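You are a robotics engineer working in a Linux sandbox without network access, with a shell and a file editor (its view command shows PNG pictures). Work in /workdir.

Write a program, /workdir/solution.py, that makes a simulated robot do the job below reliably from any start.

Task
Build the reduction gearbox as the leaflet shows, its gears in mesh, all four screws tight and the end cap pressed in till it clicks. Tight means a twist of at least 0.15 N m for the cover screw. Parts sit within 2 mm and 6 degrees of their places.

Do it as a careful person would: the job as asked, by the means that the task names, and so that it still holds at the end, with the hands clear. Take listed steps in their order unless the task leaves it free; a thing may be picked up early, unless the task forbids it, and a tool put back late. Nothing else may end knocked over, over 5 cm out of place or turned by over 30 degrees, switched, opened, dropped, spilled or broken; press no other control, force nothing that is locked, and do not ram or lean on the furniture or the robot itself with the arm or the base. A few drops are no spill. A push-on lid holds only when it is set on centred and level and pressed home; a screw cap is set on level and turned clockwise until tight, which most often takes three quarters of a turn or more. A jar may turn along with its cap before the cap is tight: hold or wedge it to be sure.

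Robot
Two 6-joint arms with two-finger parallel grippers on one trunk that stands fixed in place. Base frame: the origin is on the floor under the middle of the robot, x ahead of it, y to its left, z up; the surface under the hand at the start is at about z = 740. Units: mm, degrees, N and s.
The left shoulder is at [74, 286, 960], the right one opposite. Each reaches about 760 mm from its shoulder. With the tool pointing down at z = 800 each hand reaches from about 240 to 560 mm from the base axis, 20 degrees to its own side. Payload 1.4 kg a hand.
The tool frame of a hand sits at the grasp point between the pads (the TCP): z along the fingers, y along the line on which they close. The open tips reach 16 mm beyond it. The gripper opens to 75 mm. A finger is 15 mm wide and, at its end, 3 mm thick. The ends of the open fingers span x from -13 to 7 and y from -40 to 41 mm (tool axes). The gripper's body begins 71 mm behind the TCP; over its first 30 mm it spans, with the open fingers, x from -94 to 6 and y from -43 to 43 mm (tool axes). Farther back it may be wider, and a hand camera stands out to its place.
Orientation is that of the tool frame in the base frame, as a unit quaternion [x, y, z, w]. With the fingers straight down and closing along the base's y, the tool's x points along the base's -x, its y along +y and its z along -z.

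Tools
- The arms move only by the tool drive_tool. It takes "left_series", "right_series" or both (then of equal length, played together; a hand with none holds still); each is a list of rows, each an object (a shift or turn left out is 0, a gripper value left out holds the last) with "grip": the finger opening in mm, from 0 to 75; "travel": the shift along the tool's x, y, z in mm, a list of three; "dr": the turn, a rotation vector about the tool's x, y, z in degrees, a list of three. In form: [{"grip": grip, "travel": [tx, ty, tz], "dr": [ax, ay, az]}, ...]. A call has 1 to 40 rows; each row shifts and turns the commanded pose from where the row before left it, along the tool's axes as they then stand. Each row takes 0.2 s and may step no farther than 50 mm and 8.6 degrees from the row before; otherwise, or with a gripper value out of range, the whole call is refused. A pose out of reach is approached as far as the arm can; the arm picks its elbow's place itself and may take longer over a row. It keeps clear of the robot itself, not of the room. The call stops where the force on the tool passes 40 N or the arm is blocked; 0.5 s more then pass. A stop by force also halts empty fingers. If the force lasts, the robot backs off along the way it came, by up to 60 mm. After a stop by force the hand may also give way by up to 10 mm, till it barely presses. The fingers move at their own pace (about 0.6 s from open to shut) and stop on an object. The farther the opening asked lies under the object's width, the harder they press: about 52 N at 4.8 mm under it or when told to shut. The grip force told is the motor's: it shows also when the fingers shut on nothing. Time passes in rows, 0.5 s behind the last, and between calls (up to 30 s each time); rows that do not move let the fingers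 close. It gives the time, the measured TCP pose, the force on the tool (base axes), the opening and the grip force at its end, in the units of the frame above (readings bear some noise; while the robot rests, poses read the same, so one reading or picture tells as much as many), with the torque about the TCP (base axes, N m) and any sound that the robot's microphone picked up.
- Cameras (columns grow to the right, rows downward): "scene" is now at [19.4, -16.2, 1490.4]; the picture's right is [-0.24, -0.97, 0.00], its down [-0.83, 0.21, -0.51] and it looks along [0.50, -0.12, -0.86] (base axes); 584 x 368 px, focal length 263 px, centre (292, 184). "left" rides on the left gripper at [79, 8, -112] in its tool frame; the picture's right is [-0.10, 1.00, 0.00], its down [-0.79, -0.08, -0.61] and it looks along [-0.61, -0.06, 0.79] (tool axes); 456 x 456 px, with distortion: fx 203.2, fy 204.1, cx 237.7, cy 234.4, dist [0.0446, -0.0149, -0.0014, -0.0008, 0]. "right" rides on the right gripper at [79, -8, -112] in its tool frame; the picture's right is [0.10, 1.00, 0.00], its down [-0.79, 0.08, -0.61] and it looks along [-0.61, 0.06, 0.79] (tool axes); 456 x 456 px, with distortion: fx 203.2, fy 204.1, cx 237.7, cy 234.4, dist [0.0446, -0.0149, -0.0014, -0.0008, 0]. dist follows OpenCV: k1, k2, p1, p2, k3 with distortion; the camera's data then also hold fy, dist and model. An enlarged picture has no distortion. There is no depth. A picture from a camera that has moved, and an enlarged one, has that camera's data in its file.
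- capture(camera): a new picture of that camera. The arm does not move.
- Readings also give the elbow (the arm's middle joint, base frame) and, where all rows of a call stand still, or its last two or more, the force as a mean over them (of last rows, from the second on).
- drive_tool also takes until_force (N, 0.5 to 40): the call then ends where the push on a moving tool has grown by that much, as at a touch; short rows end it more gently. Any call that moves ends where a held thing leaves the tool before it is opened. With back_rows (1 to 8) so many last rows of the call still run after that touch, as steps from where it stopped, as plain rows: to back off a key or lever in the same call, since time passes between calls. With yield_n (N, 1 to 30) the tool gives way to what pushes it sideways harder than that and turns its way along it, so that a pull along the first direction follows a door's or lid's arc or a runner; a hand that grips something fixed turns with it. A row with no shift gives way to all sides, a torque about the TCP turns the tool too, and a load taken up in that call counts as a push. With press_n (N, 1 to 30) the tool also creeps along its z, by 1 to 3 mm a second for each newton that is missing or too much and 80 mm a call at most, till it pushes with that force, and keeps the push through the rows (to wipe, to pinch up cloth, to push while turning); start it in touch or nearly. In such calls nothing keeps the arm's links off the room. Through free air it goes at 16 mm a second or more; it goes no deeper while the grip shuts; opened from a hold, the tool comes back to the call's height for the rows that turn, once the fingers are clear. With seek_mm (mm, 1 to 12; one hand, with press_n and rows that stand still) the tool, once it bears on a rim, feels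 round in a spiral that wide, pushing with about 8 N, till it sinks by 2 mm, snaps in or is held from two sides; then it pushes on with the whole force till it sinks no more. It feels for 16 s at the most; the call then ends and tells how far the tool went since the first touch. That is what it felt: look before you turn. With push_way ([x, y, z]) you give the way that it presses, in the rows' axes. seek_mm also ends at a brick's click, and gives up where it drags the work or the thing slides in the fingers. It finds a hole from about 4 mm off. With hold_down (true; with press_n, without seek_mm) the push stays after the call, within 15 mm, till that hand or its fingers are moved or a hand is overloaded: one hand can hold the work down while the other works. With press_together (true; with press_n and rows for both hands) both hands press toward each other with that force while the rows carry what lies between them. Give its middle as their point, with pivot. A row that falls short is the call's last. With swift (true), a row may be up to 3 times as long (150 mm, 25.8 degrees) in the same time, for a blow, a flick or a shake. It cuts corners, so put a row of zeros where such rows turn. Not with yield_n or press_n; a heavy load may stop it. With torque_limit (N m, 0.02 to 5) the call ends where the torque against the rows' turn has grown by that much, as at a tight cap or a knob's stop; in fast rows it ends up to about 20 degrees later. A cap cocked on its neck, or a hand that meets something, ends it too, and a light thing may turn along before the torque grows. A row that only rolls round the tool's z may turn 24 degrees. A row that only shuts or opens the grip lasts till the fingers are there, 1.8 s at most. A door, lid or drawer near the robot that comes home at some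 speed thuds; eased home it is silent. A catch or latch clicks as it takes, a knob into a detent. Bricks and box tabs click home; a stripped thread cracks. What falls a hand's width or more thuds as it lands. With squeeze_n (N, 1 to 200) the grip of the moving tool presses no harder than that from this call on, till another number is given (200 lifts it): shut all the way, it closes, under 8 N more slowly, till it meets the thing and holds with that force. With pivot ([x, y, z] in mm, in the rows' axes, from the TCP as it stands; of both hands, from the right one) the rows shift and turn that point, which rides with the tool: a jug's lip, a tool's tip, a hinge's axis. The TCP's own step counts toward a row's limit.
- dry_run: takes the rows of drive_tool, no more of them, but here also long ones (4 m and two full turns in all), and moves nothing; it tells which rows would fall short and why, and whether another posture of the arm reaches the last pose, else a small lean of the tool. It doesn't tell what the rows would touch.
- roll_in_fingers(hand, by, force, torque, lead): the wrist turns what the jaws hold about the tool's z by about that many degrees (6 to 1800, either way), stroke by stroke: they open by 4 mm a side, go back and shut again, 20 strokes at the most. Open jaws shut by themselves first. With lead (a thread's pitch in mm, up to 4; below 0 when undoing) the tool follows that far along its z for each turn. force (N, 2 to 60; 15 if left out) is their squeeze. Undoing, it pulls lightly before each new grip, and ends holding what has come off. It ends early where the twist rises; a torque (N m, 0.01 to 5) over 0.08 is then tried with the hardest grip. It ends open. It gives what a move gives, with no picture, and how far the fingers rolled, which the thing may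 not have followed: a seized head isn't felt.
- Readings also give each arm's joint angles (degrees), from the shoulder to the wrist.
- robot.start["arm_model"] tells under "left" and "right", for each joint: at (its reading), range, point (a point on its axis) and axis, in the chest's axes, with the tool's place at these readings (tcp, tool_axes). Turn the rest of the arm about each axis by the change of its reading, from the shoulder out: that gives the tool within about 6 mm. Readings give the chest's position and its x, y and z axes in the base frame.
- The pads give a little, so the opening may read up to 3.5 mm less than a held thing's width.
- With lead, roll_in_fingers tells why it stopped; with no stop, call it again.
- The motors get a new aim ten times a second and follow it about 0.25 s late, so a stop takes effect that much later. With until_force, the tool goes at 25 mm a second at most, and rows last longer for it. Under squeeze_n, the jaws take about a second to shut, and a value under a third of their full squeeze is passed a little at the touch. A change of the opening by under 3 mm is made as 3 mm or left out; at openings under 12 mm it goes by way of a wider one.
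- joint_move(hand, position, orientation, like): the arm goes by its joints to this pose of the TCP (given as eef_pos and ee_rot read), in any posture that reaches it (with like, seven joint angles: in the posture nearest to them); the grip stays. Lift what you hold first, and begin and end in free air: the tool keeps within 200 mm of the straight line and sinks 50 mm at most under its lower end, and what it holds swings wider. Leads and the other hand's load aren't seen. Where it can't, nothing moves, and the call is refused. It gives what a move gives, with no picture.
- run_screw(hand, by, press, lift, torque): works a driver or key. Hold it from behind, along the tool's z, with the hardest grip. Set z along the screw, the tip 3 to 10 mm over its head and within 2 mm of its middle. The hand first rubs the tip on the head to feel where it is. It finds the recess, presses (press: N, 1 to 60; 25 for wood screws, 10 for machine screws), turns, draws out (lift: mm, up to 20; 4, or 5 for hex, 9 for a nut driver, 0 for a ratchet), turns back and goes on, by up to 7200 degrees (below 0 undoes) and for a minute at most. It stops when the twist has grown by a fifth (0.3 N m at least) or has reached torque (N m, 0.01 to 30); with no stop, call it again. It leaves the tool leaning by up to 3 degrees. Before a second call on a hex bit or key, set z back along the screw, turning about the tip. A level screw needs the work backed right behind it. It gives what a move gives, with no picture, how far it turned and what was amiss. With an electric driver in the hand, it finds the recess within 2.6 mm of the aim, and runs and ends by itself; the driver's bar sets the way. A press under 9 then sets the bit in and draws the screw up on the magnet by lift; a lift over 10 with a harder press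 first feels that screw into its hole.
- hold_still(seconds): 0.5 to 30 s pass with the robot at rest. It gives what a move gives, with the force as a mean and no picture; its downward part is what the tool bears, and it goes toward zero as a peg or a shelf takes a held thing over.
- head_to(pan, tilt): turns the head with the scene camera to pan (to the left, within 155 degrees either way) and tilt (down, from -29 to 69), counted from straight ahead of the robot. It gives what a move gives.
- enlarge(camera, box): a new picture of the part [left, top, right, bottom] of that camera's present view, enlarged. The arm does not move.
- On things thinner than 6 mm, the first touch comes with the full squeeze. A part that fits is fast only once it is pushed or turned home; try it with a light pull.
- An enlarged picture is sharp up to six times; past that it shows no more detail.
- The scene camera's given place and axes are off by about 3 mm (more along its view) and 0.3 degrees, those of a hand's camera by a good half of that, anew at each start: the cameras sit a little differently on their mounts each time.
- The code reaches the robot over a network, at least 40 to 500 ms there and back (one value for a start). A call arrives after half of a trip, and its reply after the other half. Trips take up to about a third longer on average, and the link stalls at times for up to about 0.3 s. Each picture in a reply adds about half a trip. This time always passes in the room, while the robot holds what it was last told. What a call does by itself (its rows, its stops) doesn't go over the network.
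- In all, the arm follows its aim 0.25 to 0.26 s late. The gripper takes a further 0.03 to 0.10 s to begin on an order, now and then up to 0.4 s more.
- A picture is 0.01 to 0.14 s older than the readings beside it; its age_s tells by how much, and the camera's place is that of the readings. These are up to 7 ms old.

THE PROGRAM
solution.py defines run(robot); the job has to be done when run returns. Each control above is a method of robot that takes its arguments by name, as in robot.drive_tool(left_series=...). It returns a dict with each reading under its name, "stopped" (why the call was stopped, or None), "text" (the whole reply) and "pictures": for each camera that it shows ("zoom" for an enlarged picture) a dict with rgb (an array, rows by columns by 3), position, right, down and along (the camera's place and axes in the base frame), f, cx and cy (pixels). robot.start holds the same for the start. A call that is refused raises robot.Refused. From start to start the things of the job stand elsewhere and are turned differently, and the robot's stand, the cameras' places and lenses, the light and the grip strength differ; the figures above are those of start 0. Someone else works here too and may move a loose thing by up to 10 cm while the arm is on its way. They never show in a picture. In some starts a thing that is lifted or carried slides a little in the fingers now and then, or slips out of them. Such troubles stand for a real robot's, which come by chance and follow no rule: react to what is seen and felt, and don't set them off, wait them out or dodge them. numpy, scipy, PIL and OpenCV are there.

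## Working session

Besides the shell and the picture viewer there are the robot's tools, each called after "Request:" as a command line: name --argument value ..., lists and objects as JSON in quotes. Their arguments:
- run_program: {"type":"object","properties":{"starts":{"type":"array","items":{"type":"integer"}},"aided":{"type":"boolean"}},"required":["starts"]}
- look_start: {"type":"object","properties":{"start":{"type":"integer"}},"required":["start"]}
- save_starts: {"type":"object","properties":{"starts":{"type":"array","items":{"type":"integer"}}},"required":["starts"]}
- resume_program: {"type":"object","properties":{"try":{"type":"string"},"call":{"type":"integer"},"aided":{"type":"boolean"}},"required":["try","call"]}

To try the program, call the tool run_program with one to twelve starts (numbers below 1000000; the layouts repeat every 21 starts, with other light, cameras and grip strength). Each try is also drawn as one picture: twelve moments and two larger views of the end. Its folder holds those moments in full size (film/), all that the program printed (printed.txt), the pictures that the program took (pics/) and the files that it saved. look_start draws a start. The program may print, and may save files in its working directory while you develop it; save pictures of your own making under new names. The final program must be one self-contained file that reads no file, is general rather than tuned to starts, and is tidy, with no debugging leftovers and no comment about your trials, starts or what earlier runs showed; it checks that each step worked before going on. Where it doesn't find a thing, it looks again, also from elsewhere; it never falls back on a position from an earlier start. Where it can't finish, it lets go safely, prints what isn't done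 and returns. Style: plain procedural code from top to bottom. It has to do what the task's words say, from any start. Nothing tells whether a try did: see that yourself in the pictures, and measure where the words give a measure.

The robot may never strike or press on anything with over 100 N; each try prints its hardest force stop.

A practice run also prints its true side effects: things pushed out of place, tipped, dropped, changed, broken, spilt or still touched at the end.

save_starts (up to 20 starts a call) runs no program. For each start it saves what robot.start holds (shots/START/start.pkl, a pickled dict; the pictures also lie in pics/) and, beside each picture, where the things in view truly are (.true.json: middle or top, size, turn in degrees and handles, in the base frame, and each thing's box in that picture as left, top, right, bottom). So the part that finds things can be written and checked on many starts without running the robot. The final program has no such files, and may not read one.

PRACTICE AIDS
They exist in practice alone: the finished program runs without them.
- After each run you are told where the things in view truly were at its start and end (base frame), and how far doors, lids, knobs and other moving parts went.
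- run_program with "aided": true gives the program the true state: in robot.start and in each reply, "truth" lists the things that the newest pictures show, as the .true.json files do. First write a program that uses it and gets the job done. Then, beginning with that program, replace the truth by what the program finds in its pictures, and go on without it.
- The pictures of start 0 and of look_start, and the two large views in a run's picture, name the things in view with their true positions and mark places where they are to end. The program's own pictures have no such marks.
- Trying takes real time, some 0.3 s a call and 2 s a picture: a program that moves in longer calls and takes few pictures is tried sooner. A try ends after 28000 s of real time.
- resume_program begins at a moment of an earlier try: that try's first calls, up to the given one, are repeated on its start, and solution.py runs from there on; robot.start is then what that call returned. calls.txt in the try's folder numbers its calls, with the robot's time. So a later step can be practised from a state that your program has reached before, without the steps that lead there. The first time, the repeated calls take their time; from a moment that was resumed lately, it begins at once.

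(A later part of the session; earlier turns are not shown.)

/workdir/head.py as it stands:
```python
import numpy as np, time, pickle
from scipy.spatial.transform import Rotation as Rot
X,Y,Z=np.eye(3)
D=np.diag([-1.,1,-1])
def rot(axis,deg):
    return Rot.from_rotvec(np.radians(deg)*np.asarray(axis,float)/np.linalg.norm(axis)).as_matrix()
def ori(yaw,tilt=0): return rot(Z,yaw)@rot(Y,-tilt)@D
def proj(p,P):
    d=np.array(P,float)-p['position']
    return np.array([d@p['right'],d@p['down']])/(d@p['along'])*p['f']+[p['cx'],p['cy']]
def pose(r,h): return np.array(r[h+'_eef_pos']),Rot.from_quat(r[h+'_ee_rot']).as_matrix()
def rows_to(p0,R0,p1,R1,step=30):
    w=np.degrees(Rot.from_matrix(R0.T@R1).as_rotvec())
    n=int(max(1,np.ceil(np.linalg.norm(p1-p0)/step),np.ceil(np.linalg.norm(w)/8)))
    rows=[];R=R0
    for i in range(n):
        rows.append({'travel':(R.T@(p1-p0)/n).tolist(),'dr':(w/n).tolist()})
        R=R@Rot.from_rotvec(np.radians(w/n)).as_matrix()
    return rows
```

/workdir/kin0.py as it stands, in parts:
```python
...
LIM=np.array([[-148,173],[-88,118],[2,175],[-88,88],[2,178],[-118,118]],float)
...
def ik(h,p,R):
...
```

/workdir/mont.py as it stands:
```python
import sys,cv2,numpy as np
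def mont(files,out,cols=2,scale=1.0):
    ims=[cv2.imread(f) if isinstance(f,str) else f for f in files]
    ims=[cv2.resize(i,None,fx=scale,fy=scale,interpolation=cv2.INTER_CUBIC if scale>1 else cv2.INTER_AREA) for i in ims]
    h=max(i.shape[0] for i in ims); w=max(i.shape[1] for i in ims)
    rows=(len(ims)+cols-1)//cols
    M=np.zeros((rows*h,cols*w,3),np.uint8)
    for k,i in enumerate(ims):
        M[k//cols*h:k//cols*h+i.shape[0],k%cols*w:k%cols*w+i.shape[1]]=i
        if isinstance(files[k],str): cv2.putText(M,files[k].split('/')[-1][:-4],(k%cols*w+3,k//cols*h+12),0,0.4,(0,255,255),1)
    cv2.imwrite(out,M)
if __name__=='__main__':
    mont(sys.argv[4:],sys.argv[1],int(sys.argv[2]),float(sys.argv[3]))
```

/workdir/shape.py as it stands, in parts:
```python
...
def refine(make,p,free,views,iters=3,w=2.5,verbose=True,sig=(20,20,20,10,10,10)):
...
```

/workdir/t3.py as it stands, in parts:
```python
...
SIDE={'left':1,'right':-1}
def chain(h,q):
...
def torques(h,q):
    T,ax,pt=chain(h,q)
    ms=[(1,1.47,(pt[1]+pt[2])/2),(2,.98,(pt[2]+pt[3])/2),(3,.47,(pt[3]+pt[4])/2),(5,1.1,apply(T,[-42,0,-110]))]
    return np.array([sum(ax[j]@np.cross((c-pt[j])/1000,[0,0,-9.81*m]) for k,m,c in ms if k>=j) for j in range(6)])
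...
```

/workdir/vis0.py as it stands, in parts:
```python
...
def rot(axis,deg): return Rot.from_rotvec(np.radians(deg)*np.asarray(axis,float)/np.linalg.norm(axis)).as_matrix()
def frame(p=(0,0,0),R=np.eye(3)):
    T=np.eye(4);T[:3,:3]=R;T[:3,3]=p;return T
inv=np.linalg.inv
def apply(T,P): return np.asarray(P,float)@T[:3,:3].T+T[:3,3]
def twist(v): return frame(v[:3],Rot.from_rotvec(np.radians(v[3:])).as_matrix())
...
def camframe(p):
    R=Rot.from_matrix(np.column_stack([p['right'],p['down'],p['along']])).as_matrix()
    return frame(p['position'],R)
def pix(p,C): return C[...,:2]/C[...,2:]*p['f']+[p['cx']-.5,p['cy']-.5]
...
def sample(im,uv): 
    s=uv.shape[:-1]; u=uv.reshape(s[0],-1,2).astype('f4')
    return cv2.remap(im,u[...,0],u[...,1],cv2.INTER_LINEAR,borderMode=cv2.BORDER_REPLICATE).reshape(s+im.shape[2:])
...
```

View /workdir/v/a.png

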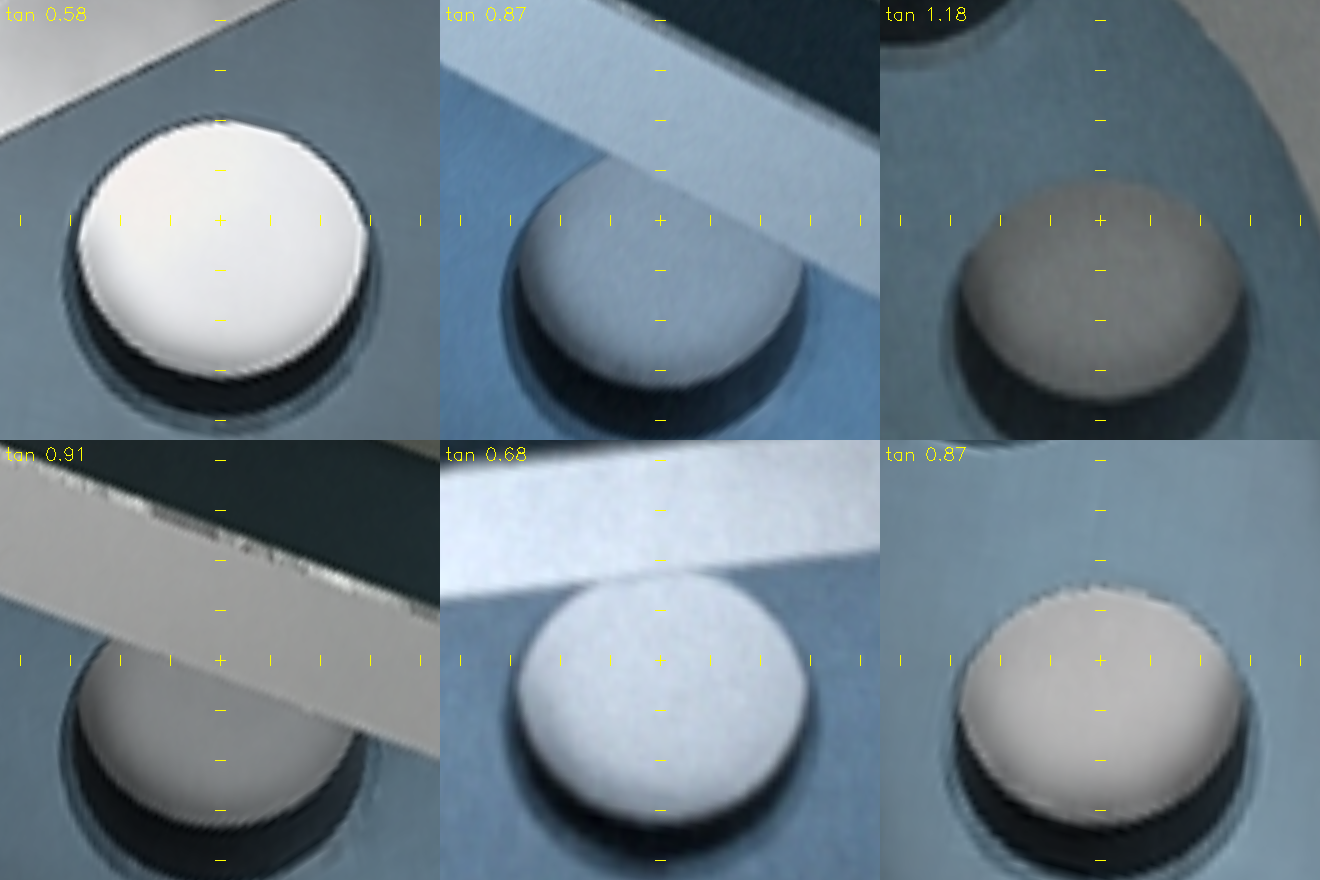

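```bash
cd /workdir
cat head.py kin0.py > solution.py; cat >> solution.py <<'E'
def zoom(robot,p,cam,P,f):
    u,v=proj(p,P); H,W=p['rgb'].shape[:2]; k=p['f']/f
    u=np.clip(u,W/2*k,W-W/2*k); v=np.clip(v,H/2*k,H-H/2*k)
    r=robot.enlarge(camera=cam,box=[u-W/2*k,v-H/2*k,u+W/2*k,v+H/2*k])
    return r['pictures']['zoom']
def campose(h,p,R):
    s=SIDE[h]
    return dict(position=p+R@[79,8*s,-112],right=R@[-.1*s,.995,0],down=R@[-.787,-.079*s,-.612],along=R@[-.609,-.061*s,.791],f=203.2,cx=237.7,cy=234.4,rgb=np.zeros((456,456,1)))
def ok(h,p,R):
    q,m=ik(h,p,R)
    return q is not None and m>3 and (q>LIM[:,0]+2).all() and (q<LIM[:,1]-2).all()
def go(robot,h,p,R):
    return robot.joint_move(hand=h,position=list(map(float,p)),orientation=Rot.from_matrix(R).as_quat().tolist())
def park(robot,h):
    s=SIDE[h]; return go(robot,h,[90,570*s,1000],ori(s*83))
def run(robot):
    for h in SIDE: park(robot,h)
    r=robot.head_to(pan=0,tilt=50)
    sc=robot.capture(camera='scene')['pictures']['scene']
    out={}
    r=robot.drive_tool(left_series=[{'grip':20}])
    P=np.array([330,-20,1130.]);v=P-sc['position'];v/=np.linalg.norm(v)
    z=np.array([0,-1.,0]);z-=v*(v@z);z/=np.linalg.norm(z)
    for name,R in (('side',np.column_stack([np.cross(v,z),v,z])),('side2',np.column_stack([-np.cross(v,z),-v,z])),('back',np.column_stack([v,np.cross(z,v),z]))):
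        try: r=go(robot,'left',P,R)
        except robot.Refused as e: print(name,e);continue
        r=robot.hold_still(seconds=.5)
        out[name]=dict(pics=[zoom(robot,sc,'scene',P+R@[0,0,-70],600),zoom(robot,sc,'scene',P+R@[-25,0,-20],1700)],pos=r['left_eef_pos'],quat=r['left_ee_rot'],q=r['left_joint angles'])
    r=robot.drive_tool(left_series=[{'grip':75}])
    jobs=[('left','pinion',[427,246,780],105),('left','output',[394,400,780],105),('right','cluster',[612,-16,768],90),('right','cap',[470,-126,746],55),('left','bearing',[388,78,744],50),('right','screw',[330,-384,745],45),('right','rack',[400,-228,756],60),('right','cover',[719,-311,749],230)]
    last='left'
    for h,name,c,size in jobs:
        c=np.array(c,float)
        if h!=last: park(robot,last)
        last=h
        head=np.degrees(np.arctan2(c[1]-300*SIDE[h],c[0]-60))
        for k,(da,tilt,off) in enumerate(((0,44,[-75,0,30]),(25,30,[-40,0,60]),(-25,30,[-40,0,60]),(0,20,[25,0,105]),(50,20,[0,0,90]))):
            for back in range(0,200,10):
                R=ori(head+da,tilt);P=c+rot(Z,head+da)@(np.array(off)-[back,0,0])
                if name=='cover': P[2]+=40
                if ok(h,P,R) and ok(h,P+[0,0,70],R): break
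            else: print('no',name,k);continue
            try: r=go(robot,h,P+[0,0,70],R)
            except robot.Refused as e: print(name,k,e);continue
            r=robot.drive_tool(**{h+'_series':rows_to(P+[0,0,70],R,P,R)})
            cp=campose(h,P,R)
            pic=zoom(robot,cp,h,c,min(1250,400*np.linalg.norm(c-cp['position'])/size))
            out.setdefault(name,[]).append(dict(hand=h,pic=pic,q=r[h+'_joint angles'],pos=r[h+'_eef_pos'],quat=r[h+'_ee_rot']))
            r=robot.drive_tool(**{h+'_series':rows_to(P,R,P+[0,0,70],R)})
    park(robot,'right')
    for h in SIDE:
        go(robot,h,[350,300*SIDE[h],950],ori(0,0))
        for g in (75,50,25,12,0):
            r=robot.drive_tool(**{h+'_series':[{'grip':g}]})
            out.setdefault('fingers',[]).append(dict(hand=h,pic=robot.enlarge(camera=h,box=[152,170,322,340])['pictures']['zoom'],pos=r[h+'_eef_pos'],quat=r[h+'_ee_rot'],opening=r[h+'_opening']))
    pickle.dump(out,open('parts.pkl','wb'))
E
```

```text
(no output)
```

Request:
run_program --starts '[23,44]'

```text
start 23: the program ran to its end; ended at 258 s after 189 calls; force stops 0; side effects: none; picture: runs/009_start23/film.png
truly, at the start (base frame, mm): gearbox housing middle [499.0, 4.0, 769.0], turned -90.0 degrees; sealed bearing middle [356.0, -37.0, 744.0], turned -177.0 degrees; sealed bearing middle [471.0, 348.0, 744.0], turned 59.0 degrees; sealed bearing middle [603.0, 122.0, 744.0], turned -168.0 degrees; sealed bearing middle [413.0, 320.0, 744.0], turned 167.0 degrees; sealed bearing middle [456.0, 142.0, 744.0], turned -127.0 degrees; sealed bearing middle [388.0, 78.0, 744.0], turned 67.0 degrees; output shaft middle [394.0, 400.0, 780.0], turned 21.0 degrees; cluster gear shaft middle [612.0,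 -16.0, 768.0], turned -22.0 degrees; input pinion shaft middle [427.0, 246.0, 780.0], turned 84.0 degrees; gearbox cover middle [719.0, -311.0, 749.0], turned -176.0 degrees; end cap middle [470.0, -126.0, 746.0], turned -100.0 degrees; cover screw middle [556.0, -136.0, 745.0], turned -12.0 degrees; cover screw middle [400.0, -228.0, 756.0], turned -90.0 degrees; cover screw middle [400.0, -272.0, 756.0], turned -90.0 degrees; cover screw middle [330.0, -384.0, 745.0], turned -168.0 degrees
truly, at the end (base frame, mm): gearbox housing middle [499.0, 4.0, 769.0], turned -90.0 degrees; sealed bearing middle [356.0, -37.0, 744.0], turned -177.0 degrees; sealed bearing middle [471.0, 348.0, 744.0], turned 59.0 degrees; sealed bearing middle [603.0, 122.0, 744.0], turned -168.0 degrees; sealed bearing middle [413.0, 320.0, 744.0], turned 167.0 degrees; sealed bearing middle [456.0, 142.0, 744.0], turned -127.0 degrees; sealed bearing middle [388.0, 78.0, 744.0], turned 67.0 degrees; output shaft middle [394.0, 400.0, 780.0], turned 21.0 degrees; cluster gear shaft middle [612.0, -16.0, 768.0], turned -22.0 degrees; input pinion shaft middle [427.0, 246.0, 780.0], turned 84.0 degrees; gearbox cover middle [719.0, -311.0, 749.0], turned -176.0 degrees; end cap middle [470.0, -126.0, 746.0], turned -100.0 degrees; cover screw middle [556.0, -136.0, 745.0], turned -12.0 degrees; cover screw middle [400.0, -228.0, 756.0], turned -90.0 degrees; cover screw middle [400.0, -272.0, 756.0], turned -90.0 degrees; cover screw middle [330.0, -384.0, 745.0], turned -168.0 degrees
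side2 it found no way there; nothing moved
no cluster 4
no screw 0
no cover 4

start 44: the program ran to its end; ended at 179 s after 189 calls; force stops 0; side effects: none; picture: runs/009_start44/film.png
truly, at the start (base frame, mm): gearbox housing middle [499.0, 4.0, 769.0], turned -90.0 degrees; sealed bearing middle [356.0, -37.0, 744.0], turned -177.0 degrees; sealed bearing middle [471.0, 348.0, 744.0], turned 59.0 degrees; sealed bearing middle [603.0, 122.0, 744.0], turned -168.0 degrees; sealed bearing middle [413.0, 320.0, 744.0], turned 167.0 degrees; sealed bearing middle [456.0, 142.0, 744.0], turned -127.0 degrees; sealed bearing middle [388.0, 78.0, 744.0], turned 67.0 degrees; output shaft middle [394.0, 400.0, 780.0], turned 21.0 degrees; cluster gear shaft middle [612.0, -16.0, 768.0], turned -22.0 degrees; input pinion shaft middle [427.0, 246.0, 780.0], turned 84.0 degrees; gearbox cover middle [719.0, -311.0, 749.0], turned -176.0 degrees; end cap middle [470.0, -126.0, 746.0], turned -100.0 degrees; cover screw middle [556.0, -136.0, 745.0], turned -12.0 degrees; cover screw middle [400.0, -228.0, 756.0], turned -90.0 degrees; cover screw middle [400.0, -272.0, 756.0], turned -90.0 degrees; cover screw middle [330.0, -384.0, 745.0], turned -168.0 degrees
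truly, at the end (base frame, mm): gearbox housing middle [499.0, 4.0, 769.0], turned -90.0 degrees; sealed bearing middle [356.0, -37.0, 744.0], turned -177.0 degrees; sealed bearing middle [471.0, 348.0, 744.0], turned 59.0 degrees; sealed bearing middle [603.0, 122.0, 744.0], turned -168.0 degrees; sealed bearing middle [413.0, 320.0, 744.0], turned 167.0 degrees; sealed bearing middle [456.0, 142.0, 744.0], turned -127.0 degrees; sealed bearing middle [388.0, 78.0, 744.0], turned 67.0 degrees; output shaft middle [394.0, 400.0, 780.0], turned 21.0 degrees; cluster gear shaft middle [612.0, -16.0, 768.0], turned -22.0 degrees; input pinion shaft middle [427.0, 246.0, 780.0], turned 84.0 degrees; gearbox cover middle [719.0, -311.0, 749.0], turned -176.0 degrees; end cap middle [470.0, -126.0, 746.0], turned -100.0 degrees; cover screw middle [556.0, -136.0, 745.0], turned -12.0 degrees; cover screw middle [400.0, -228.0, 756.0], turned -90.0 degrees; cover screw middle [400.0, -272.0, 756.0], turned -90.0 degrees; cover screw middle [330.0, -384.0, 745.0], turned -168.0 degrees
side2 it found no way there; nothing moved
no cluster 4
no screw 0
no cover 4
```

```bash
cd /workdir; python3 - <<'E'
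import pickle,cv2,numpy as np
from mont import mont
d=pickle.load(open('runs/009_start44/parts.pkl','rb'))
B=lambda v:v['pic']['rgb'][:,:,::-1]
mont([B(d[n][k]) for k in (0,1,3) for n in ('pinion','output','cluster','cap')],'v/a.png',4,1)
mont([B(d[n][k]) for k in (0,1,-2) for n in ('bearing','screw','rack','cover')],'v/b.png',4,1)
E
```

```text
(no output)
```

View /workdir/v/a.png

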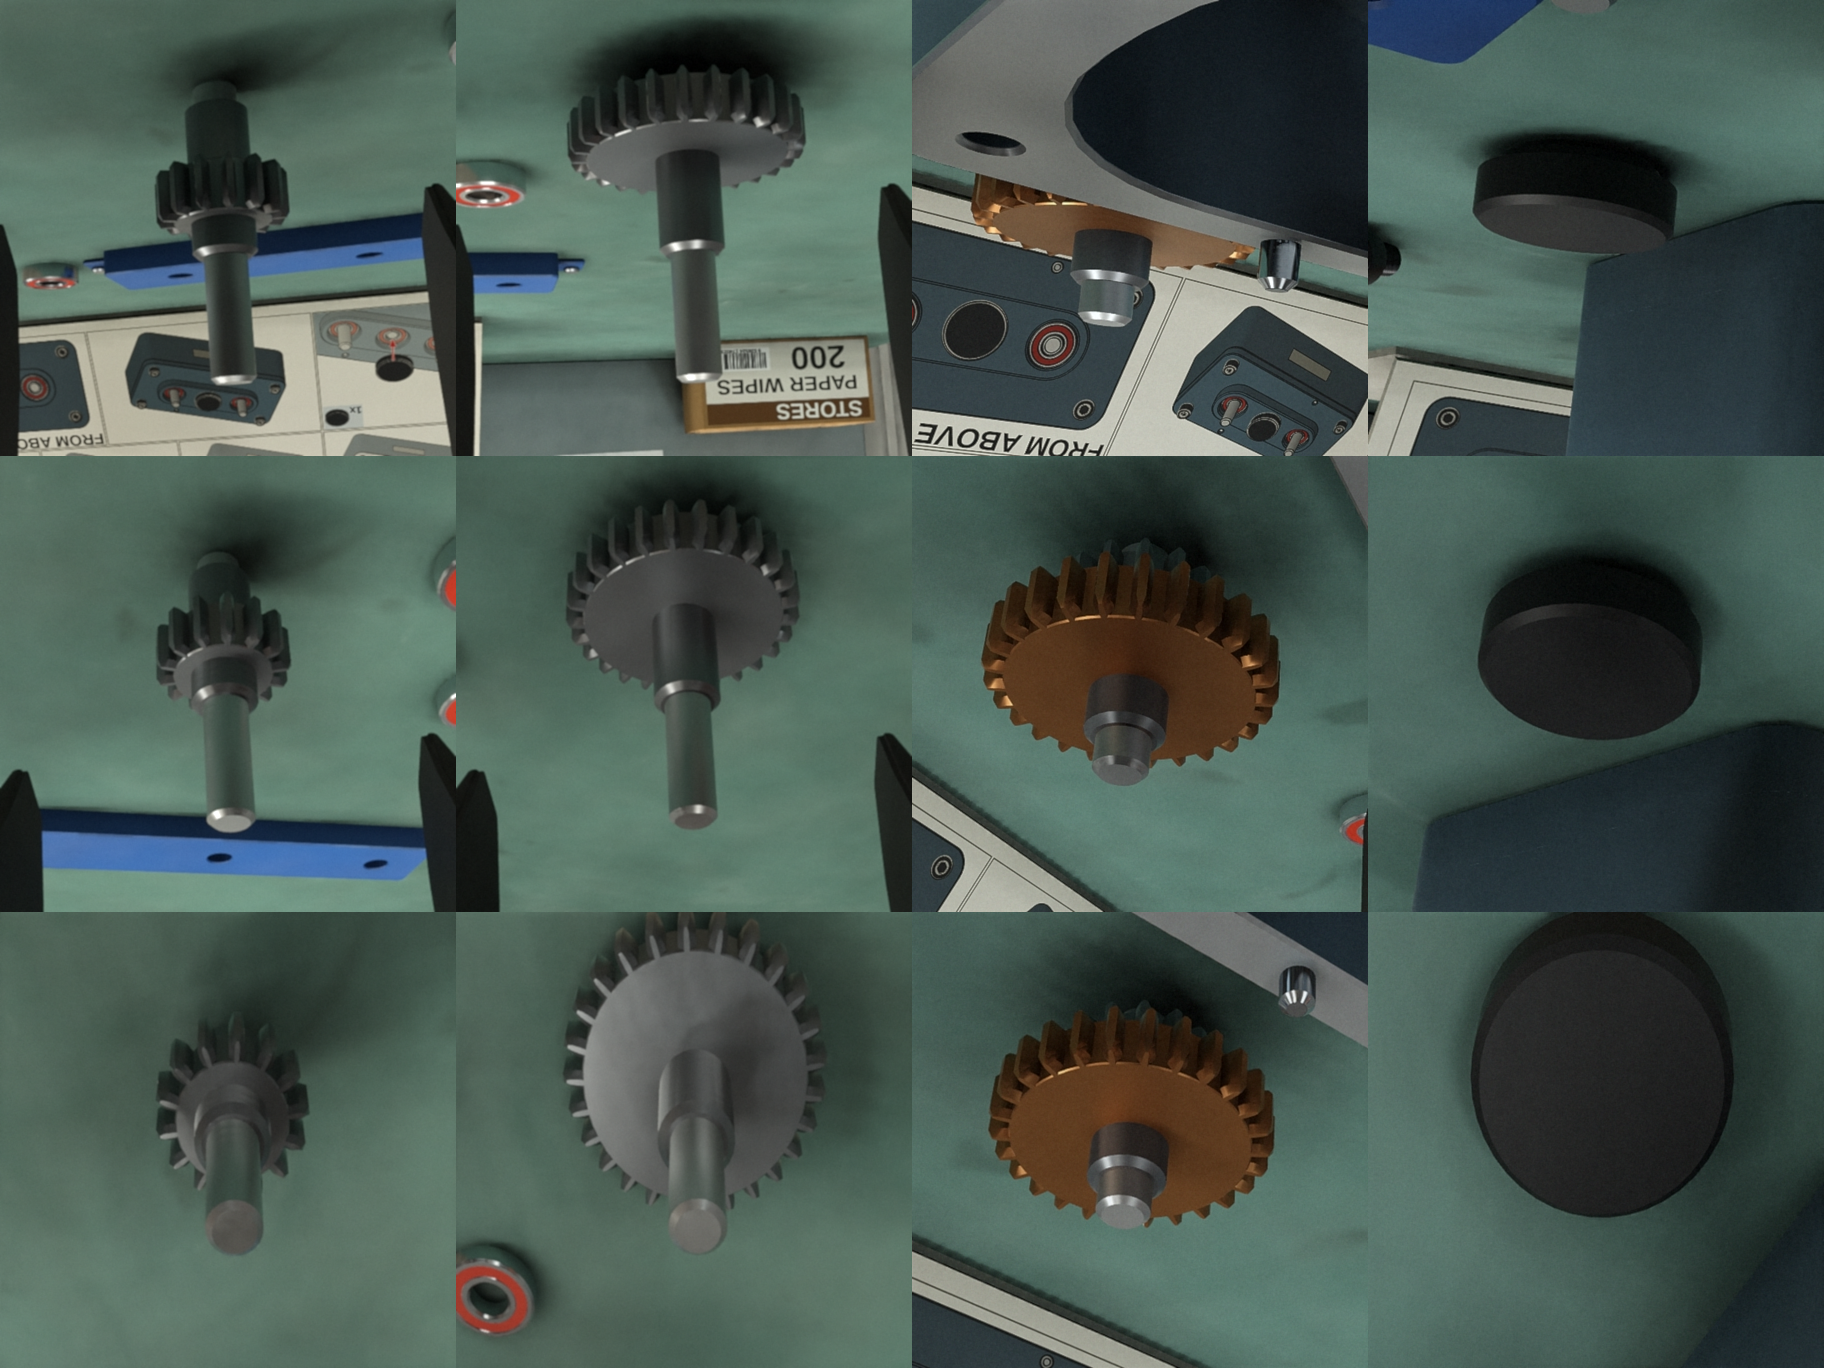

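View /workdir/v/b.png

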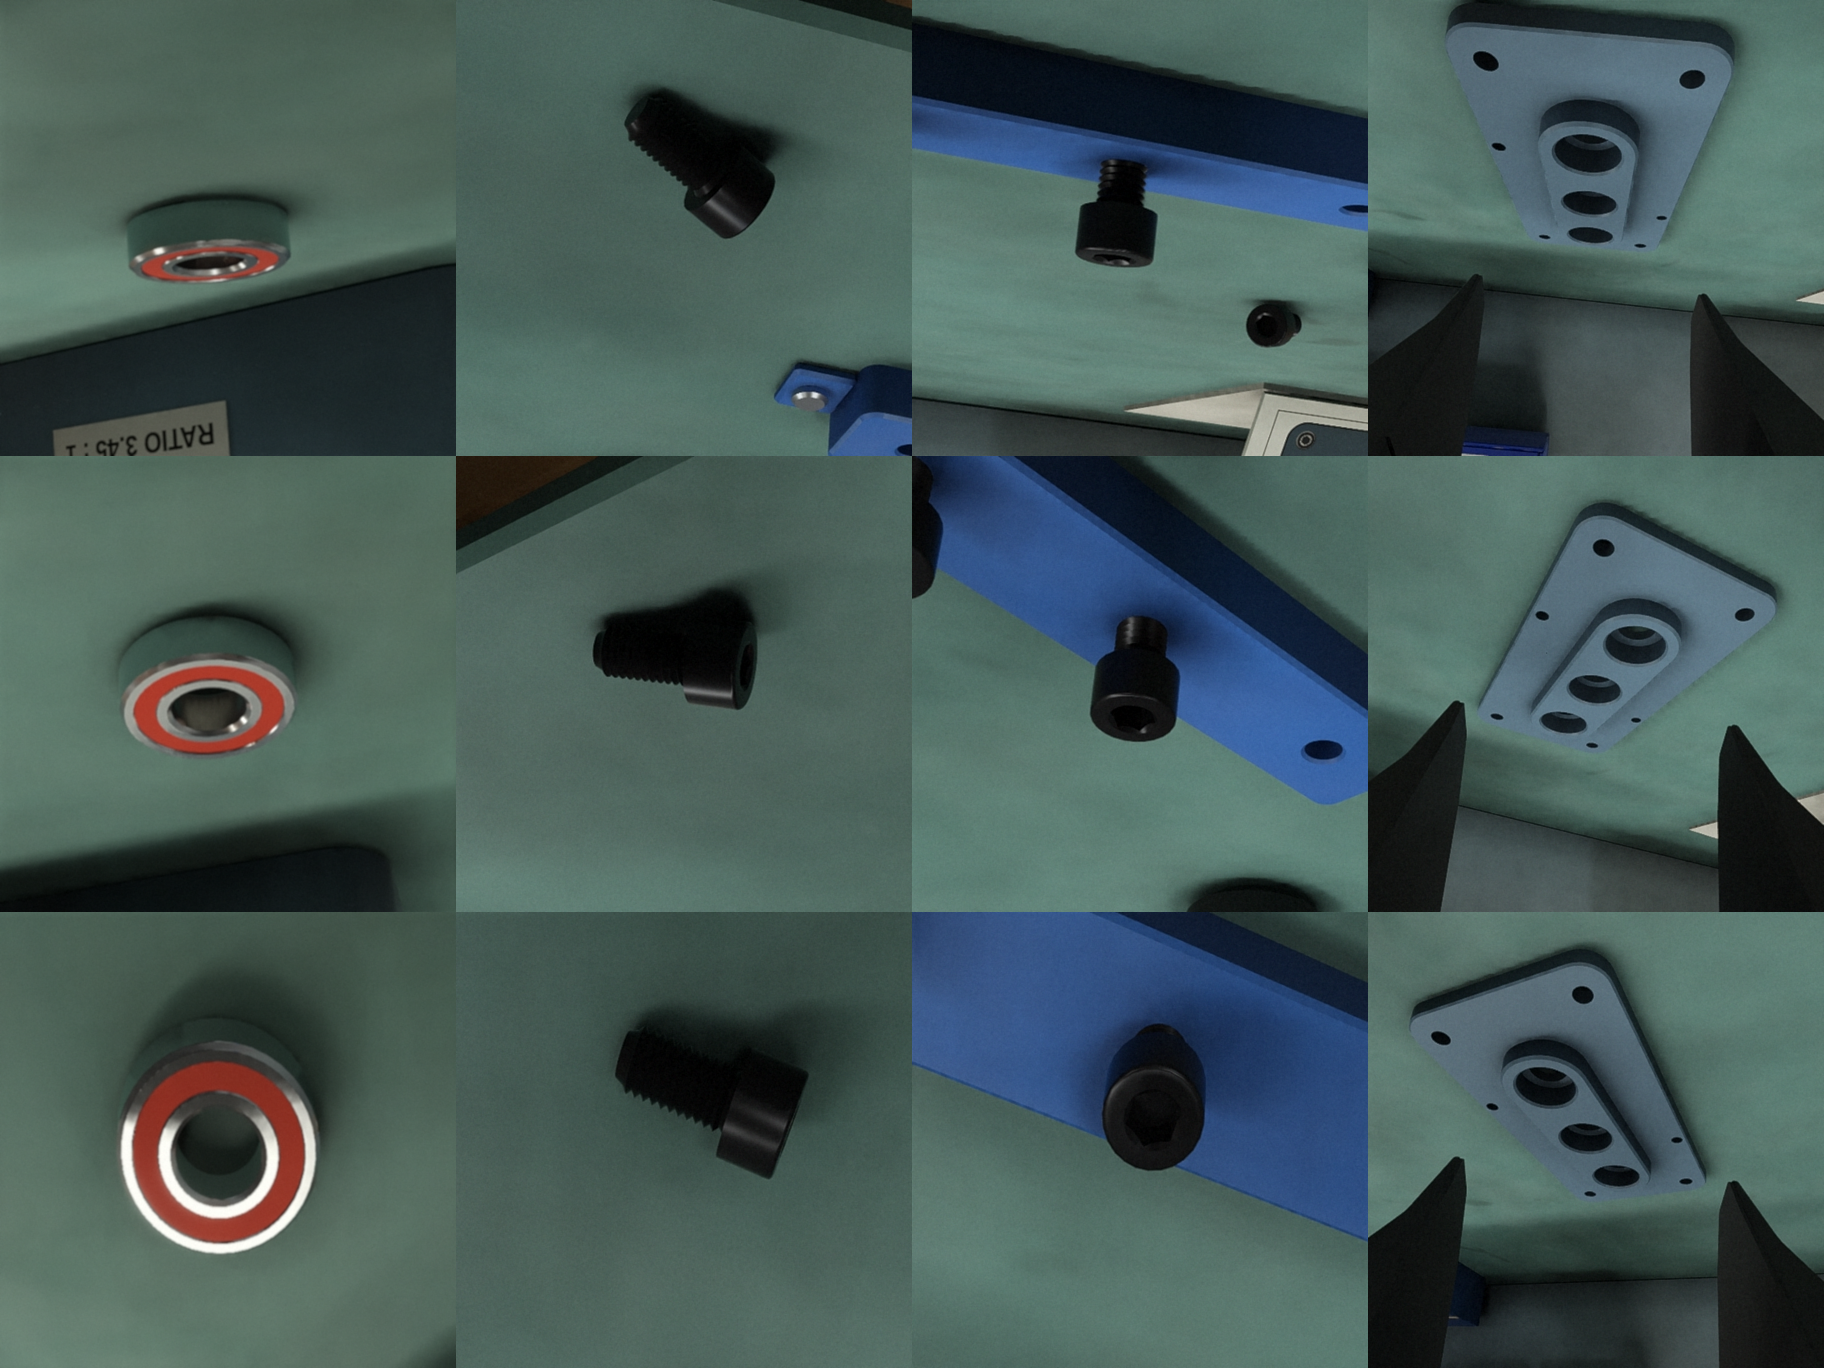

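```bash
cd /workdir; sed -n '1,/^for s in/p' t3.py | sed '$d' > arm0.py; cat > t5.py <<'E'
from arm0 import *
from mont import mont
CAL={44:{'left':([-.3,-.67,-.13,.02,.38,.18],[-.27,.35,-3.07,-.05,.3,-.03],[0,.05,.15,-.03,-.05,0],[0,-.04,-.01,.19,-.06,-.19]),'right':([.89,-.68,.93,-1.36,.88,-1.68],[-2.53,2.13,1.94,.27,.14,-.09],[0,.06,-.11,.19,.11,0],[0,-.04,.05,.05,-.02,-.21])},
23:{'left':([-.47,-.08,-.4,.3,.17,.47],[-1.2,.07,-2.15,-.13,.48,-.01],[0,.02,.17,-.39,-.07,0],[0,0,-.02,.1,-.05,.23]),'right':([.92,-.47,.73,-1.23,.82,-1.82],[-.15,1.08,-2.61,.06,.12,-.1],[0,.05,-.1,.1,.11,0],[0,-.03,.04,.11,.05,-.29])}}
def truetool(s,v,h=None):
    h=h or v['hand'];o,c,sg,pl=map(np.array,CAL[s][h]);q=np.delete(v['q'],2);tau=torques(h,q);tool=frame(v['pos'],Rot.from_quat(v['quat']).as_matrix())
    return chain(h,q+o+sg*tau+pl*np.tanh(tau/.03))[0]@inv(chain(h,q)[0])@tool,tool
def truecam(s,v):
    T,tool=truetool(s,v);return T@twist(np.array(CAL[s][v['hand']][1]))@inv(tool)@camframe(v['pic'])
def plane(pic,C,o,ex,ey,xr,yr,res):
    xs=np.arange(*xr,res);ys=np.arange(yr[1],yr[0],-res)
    im=sample(pic['rgb'],pix(pic,apply(inv(C),np.array(o)+xs[None,:,None]*ex+ys[:,None,None]*ey)))[:,:,::-1]
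    im=(255*(im/255)**.6).astype('u1').copy()
    for y in range(-200,200,5):
        r=int((yr[1]-y)/res);cv2.line(im,(0,r),(12 if y%10 else 22,r),(0,255,255));cv2.line(im,(im.shape[1]-12,r),(im.shape[1],r),(0,255,255))
        if y%10==0:cv2.putText(im,str(y),(24,r+4),0,.4,(0,255,255))
    for x in range(-200,200,5):
        r=int((x-xr[0])/res);cv2.line(im,(r,0),(r,8 if x%10 else 16),(0,255,255))
        if x%10==0:cv2.putText(im,str(x),(r-8,28),0,.4,(0,255,255))
    return im
POS=dict(pinion=[427,246],output=[394,400],cluster=[612,-16],cap=[470,-126],bearing=[388,78],rack=[400,-228])
if __name__=='__main__':
    s=44;d=pickle.load(open('runs/009_start%d/parts.pkl'%s,'rb'));out=[]
    for n,k in (('pinion',0),('output',0),('cluster',1)):
        v=d[n][k];C=truecam(s,v);o=np.r_[POS[n],740];u=C[:3,3]-o;print(n,u);u[2]=0;u/=np.linalg.norm(u)
        out.append(plane(v['pic'],C,o,np.cross(Z,u),Z,(-38,38),(-8,88),.125))
    mont(out,'v/a.png',3,1);out=[]
    sc=d['side']['pics'];v=d['side'];T=truetool(s,v,'left')[0]
    out.append(plane(sc[0],camframe(sc[0]),T[:3,3],T[:3,0],-T[:3,2],(-120,120),(-30,200),.33))
    out.append(plane(sc[1],camframe(sc[1]),apply(T,[0,-10,0]),T[:3,0],-T[:3,2],(-70,20),(-25,65),.13))
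    sc=d['back']['pics'];v=d['back'];T=truetool(s,v,'left')[0]
    out.append(plane(sc[1],camframe(sc[1]),T[:3,3],T[:3,1],-T[:3,2],(-45,45),(-25,65),.13))
    mont(out,'v/b.png',3,.9)
E
python3 t5.py
```

```text
pinion [-211.49448817   41.28750701   99.48014   ]
output [-206.80367163  -52.40948013   99.32370928]
cluster [ -97.79122633 -133.35505777  145.90595836]
```

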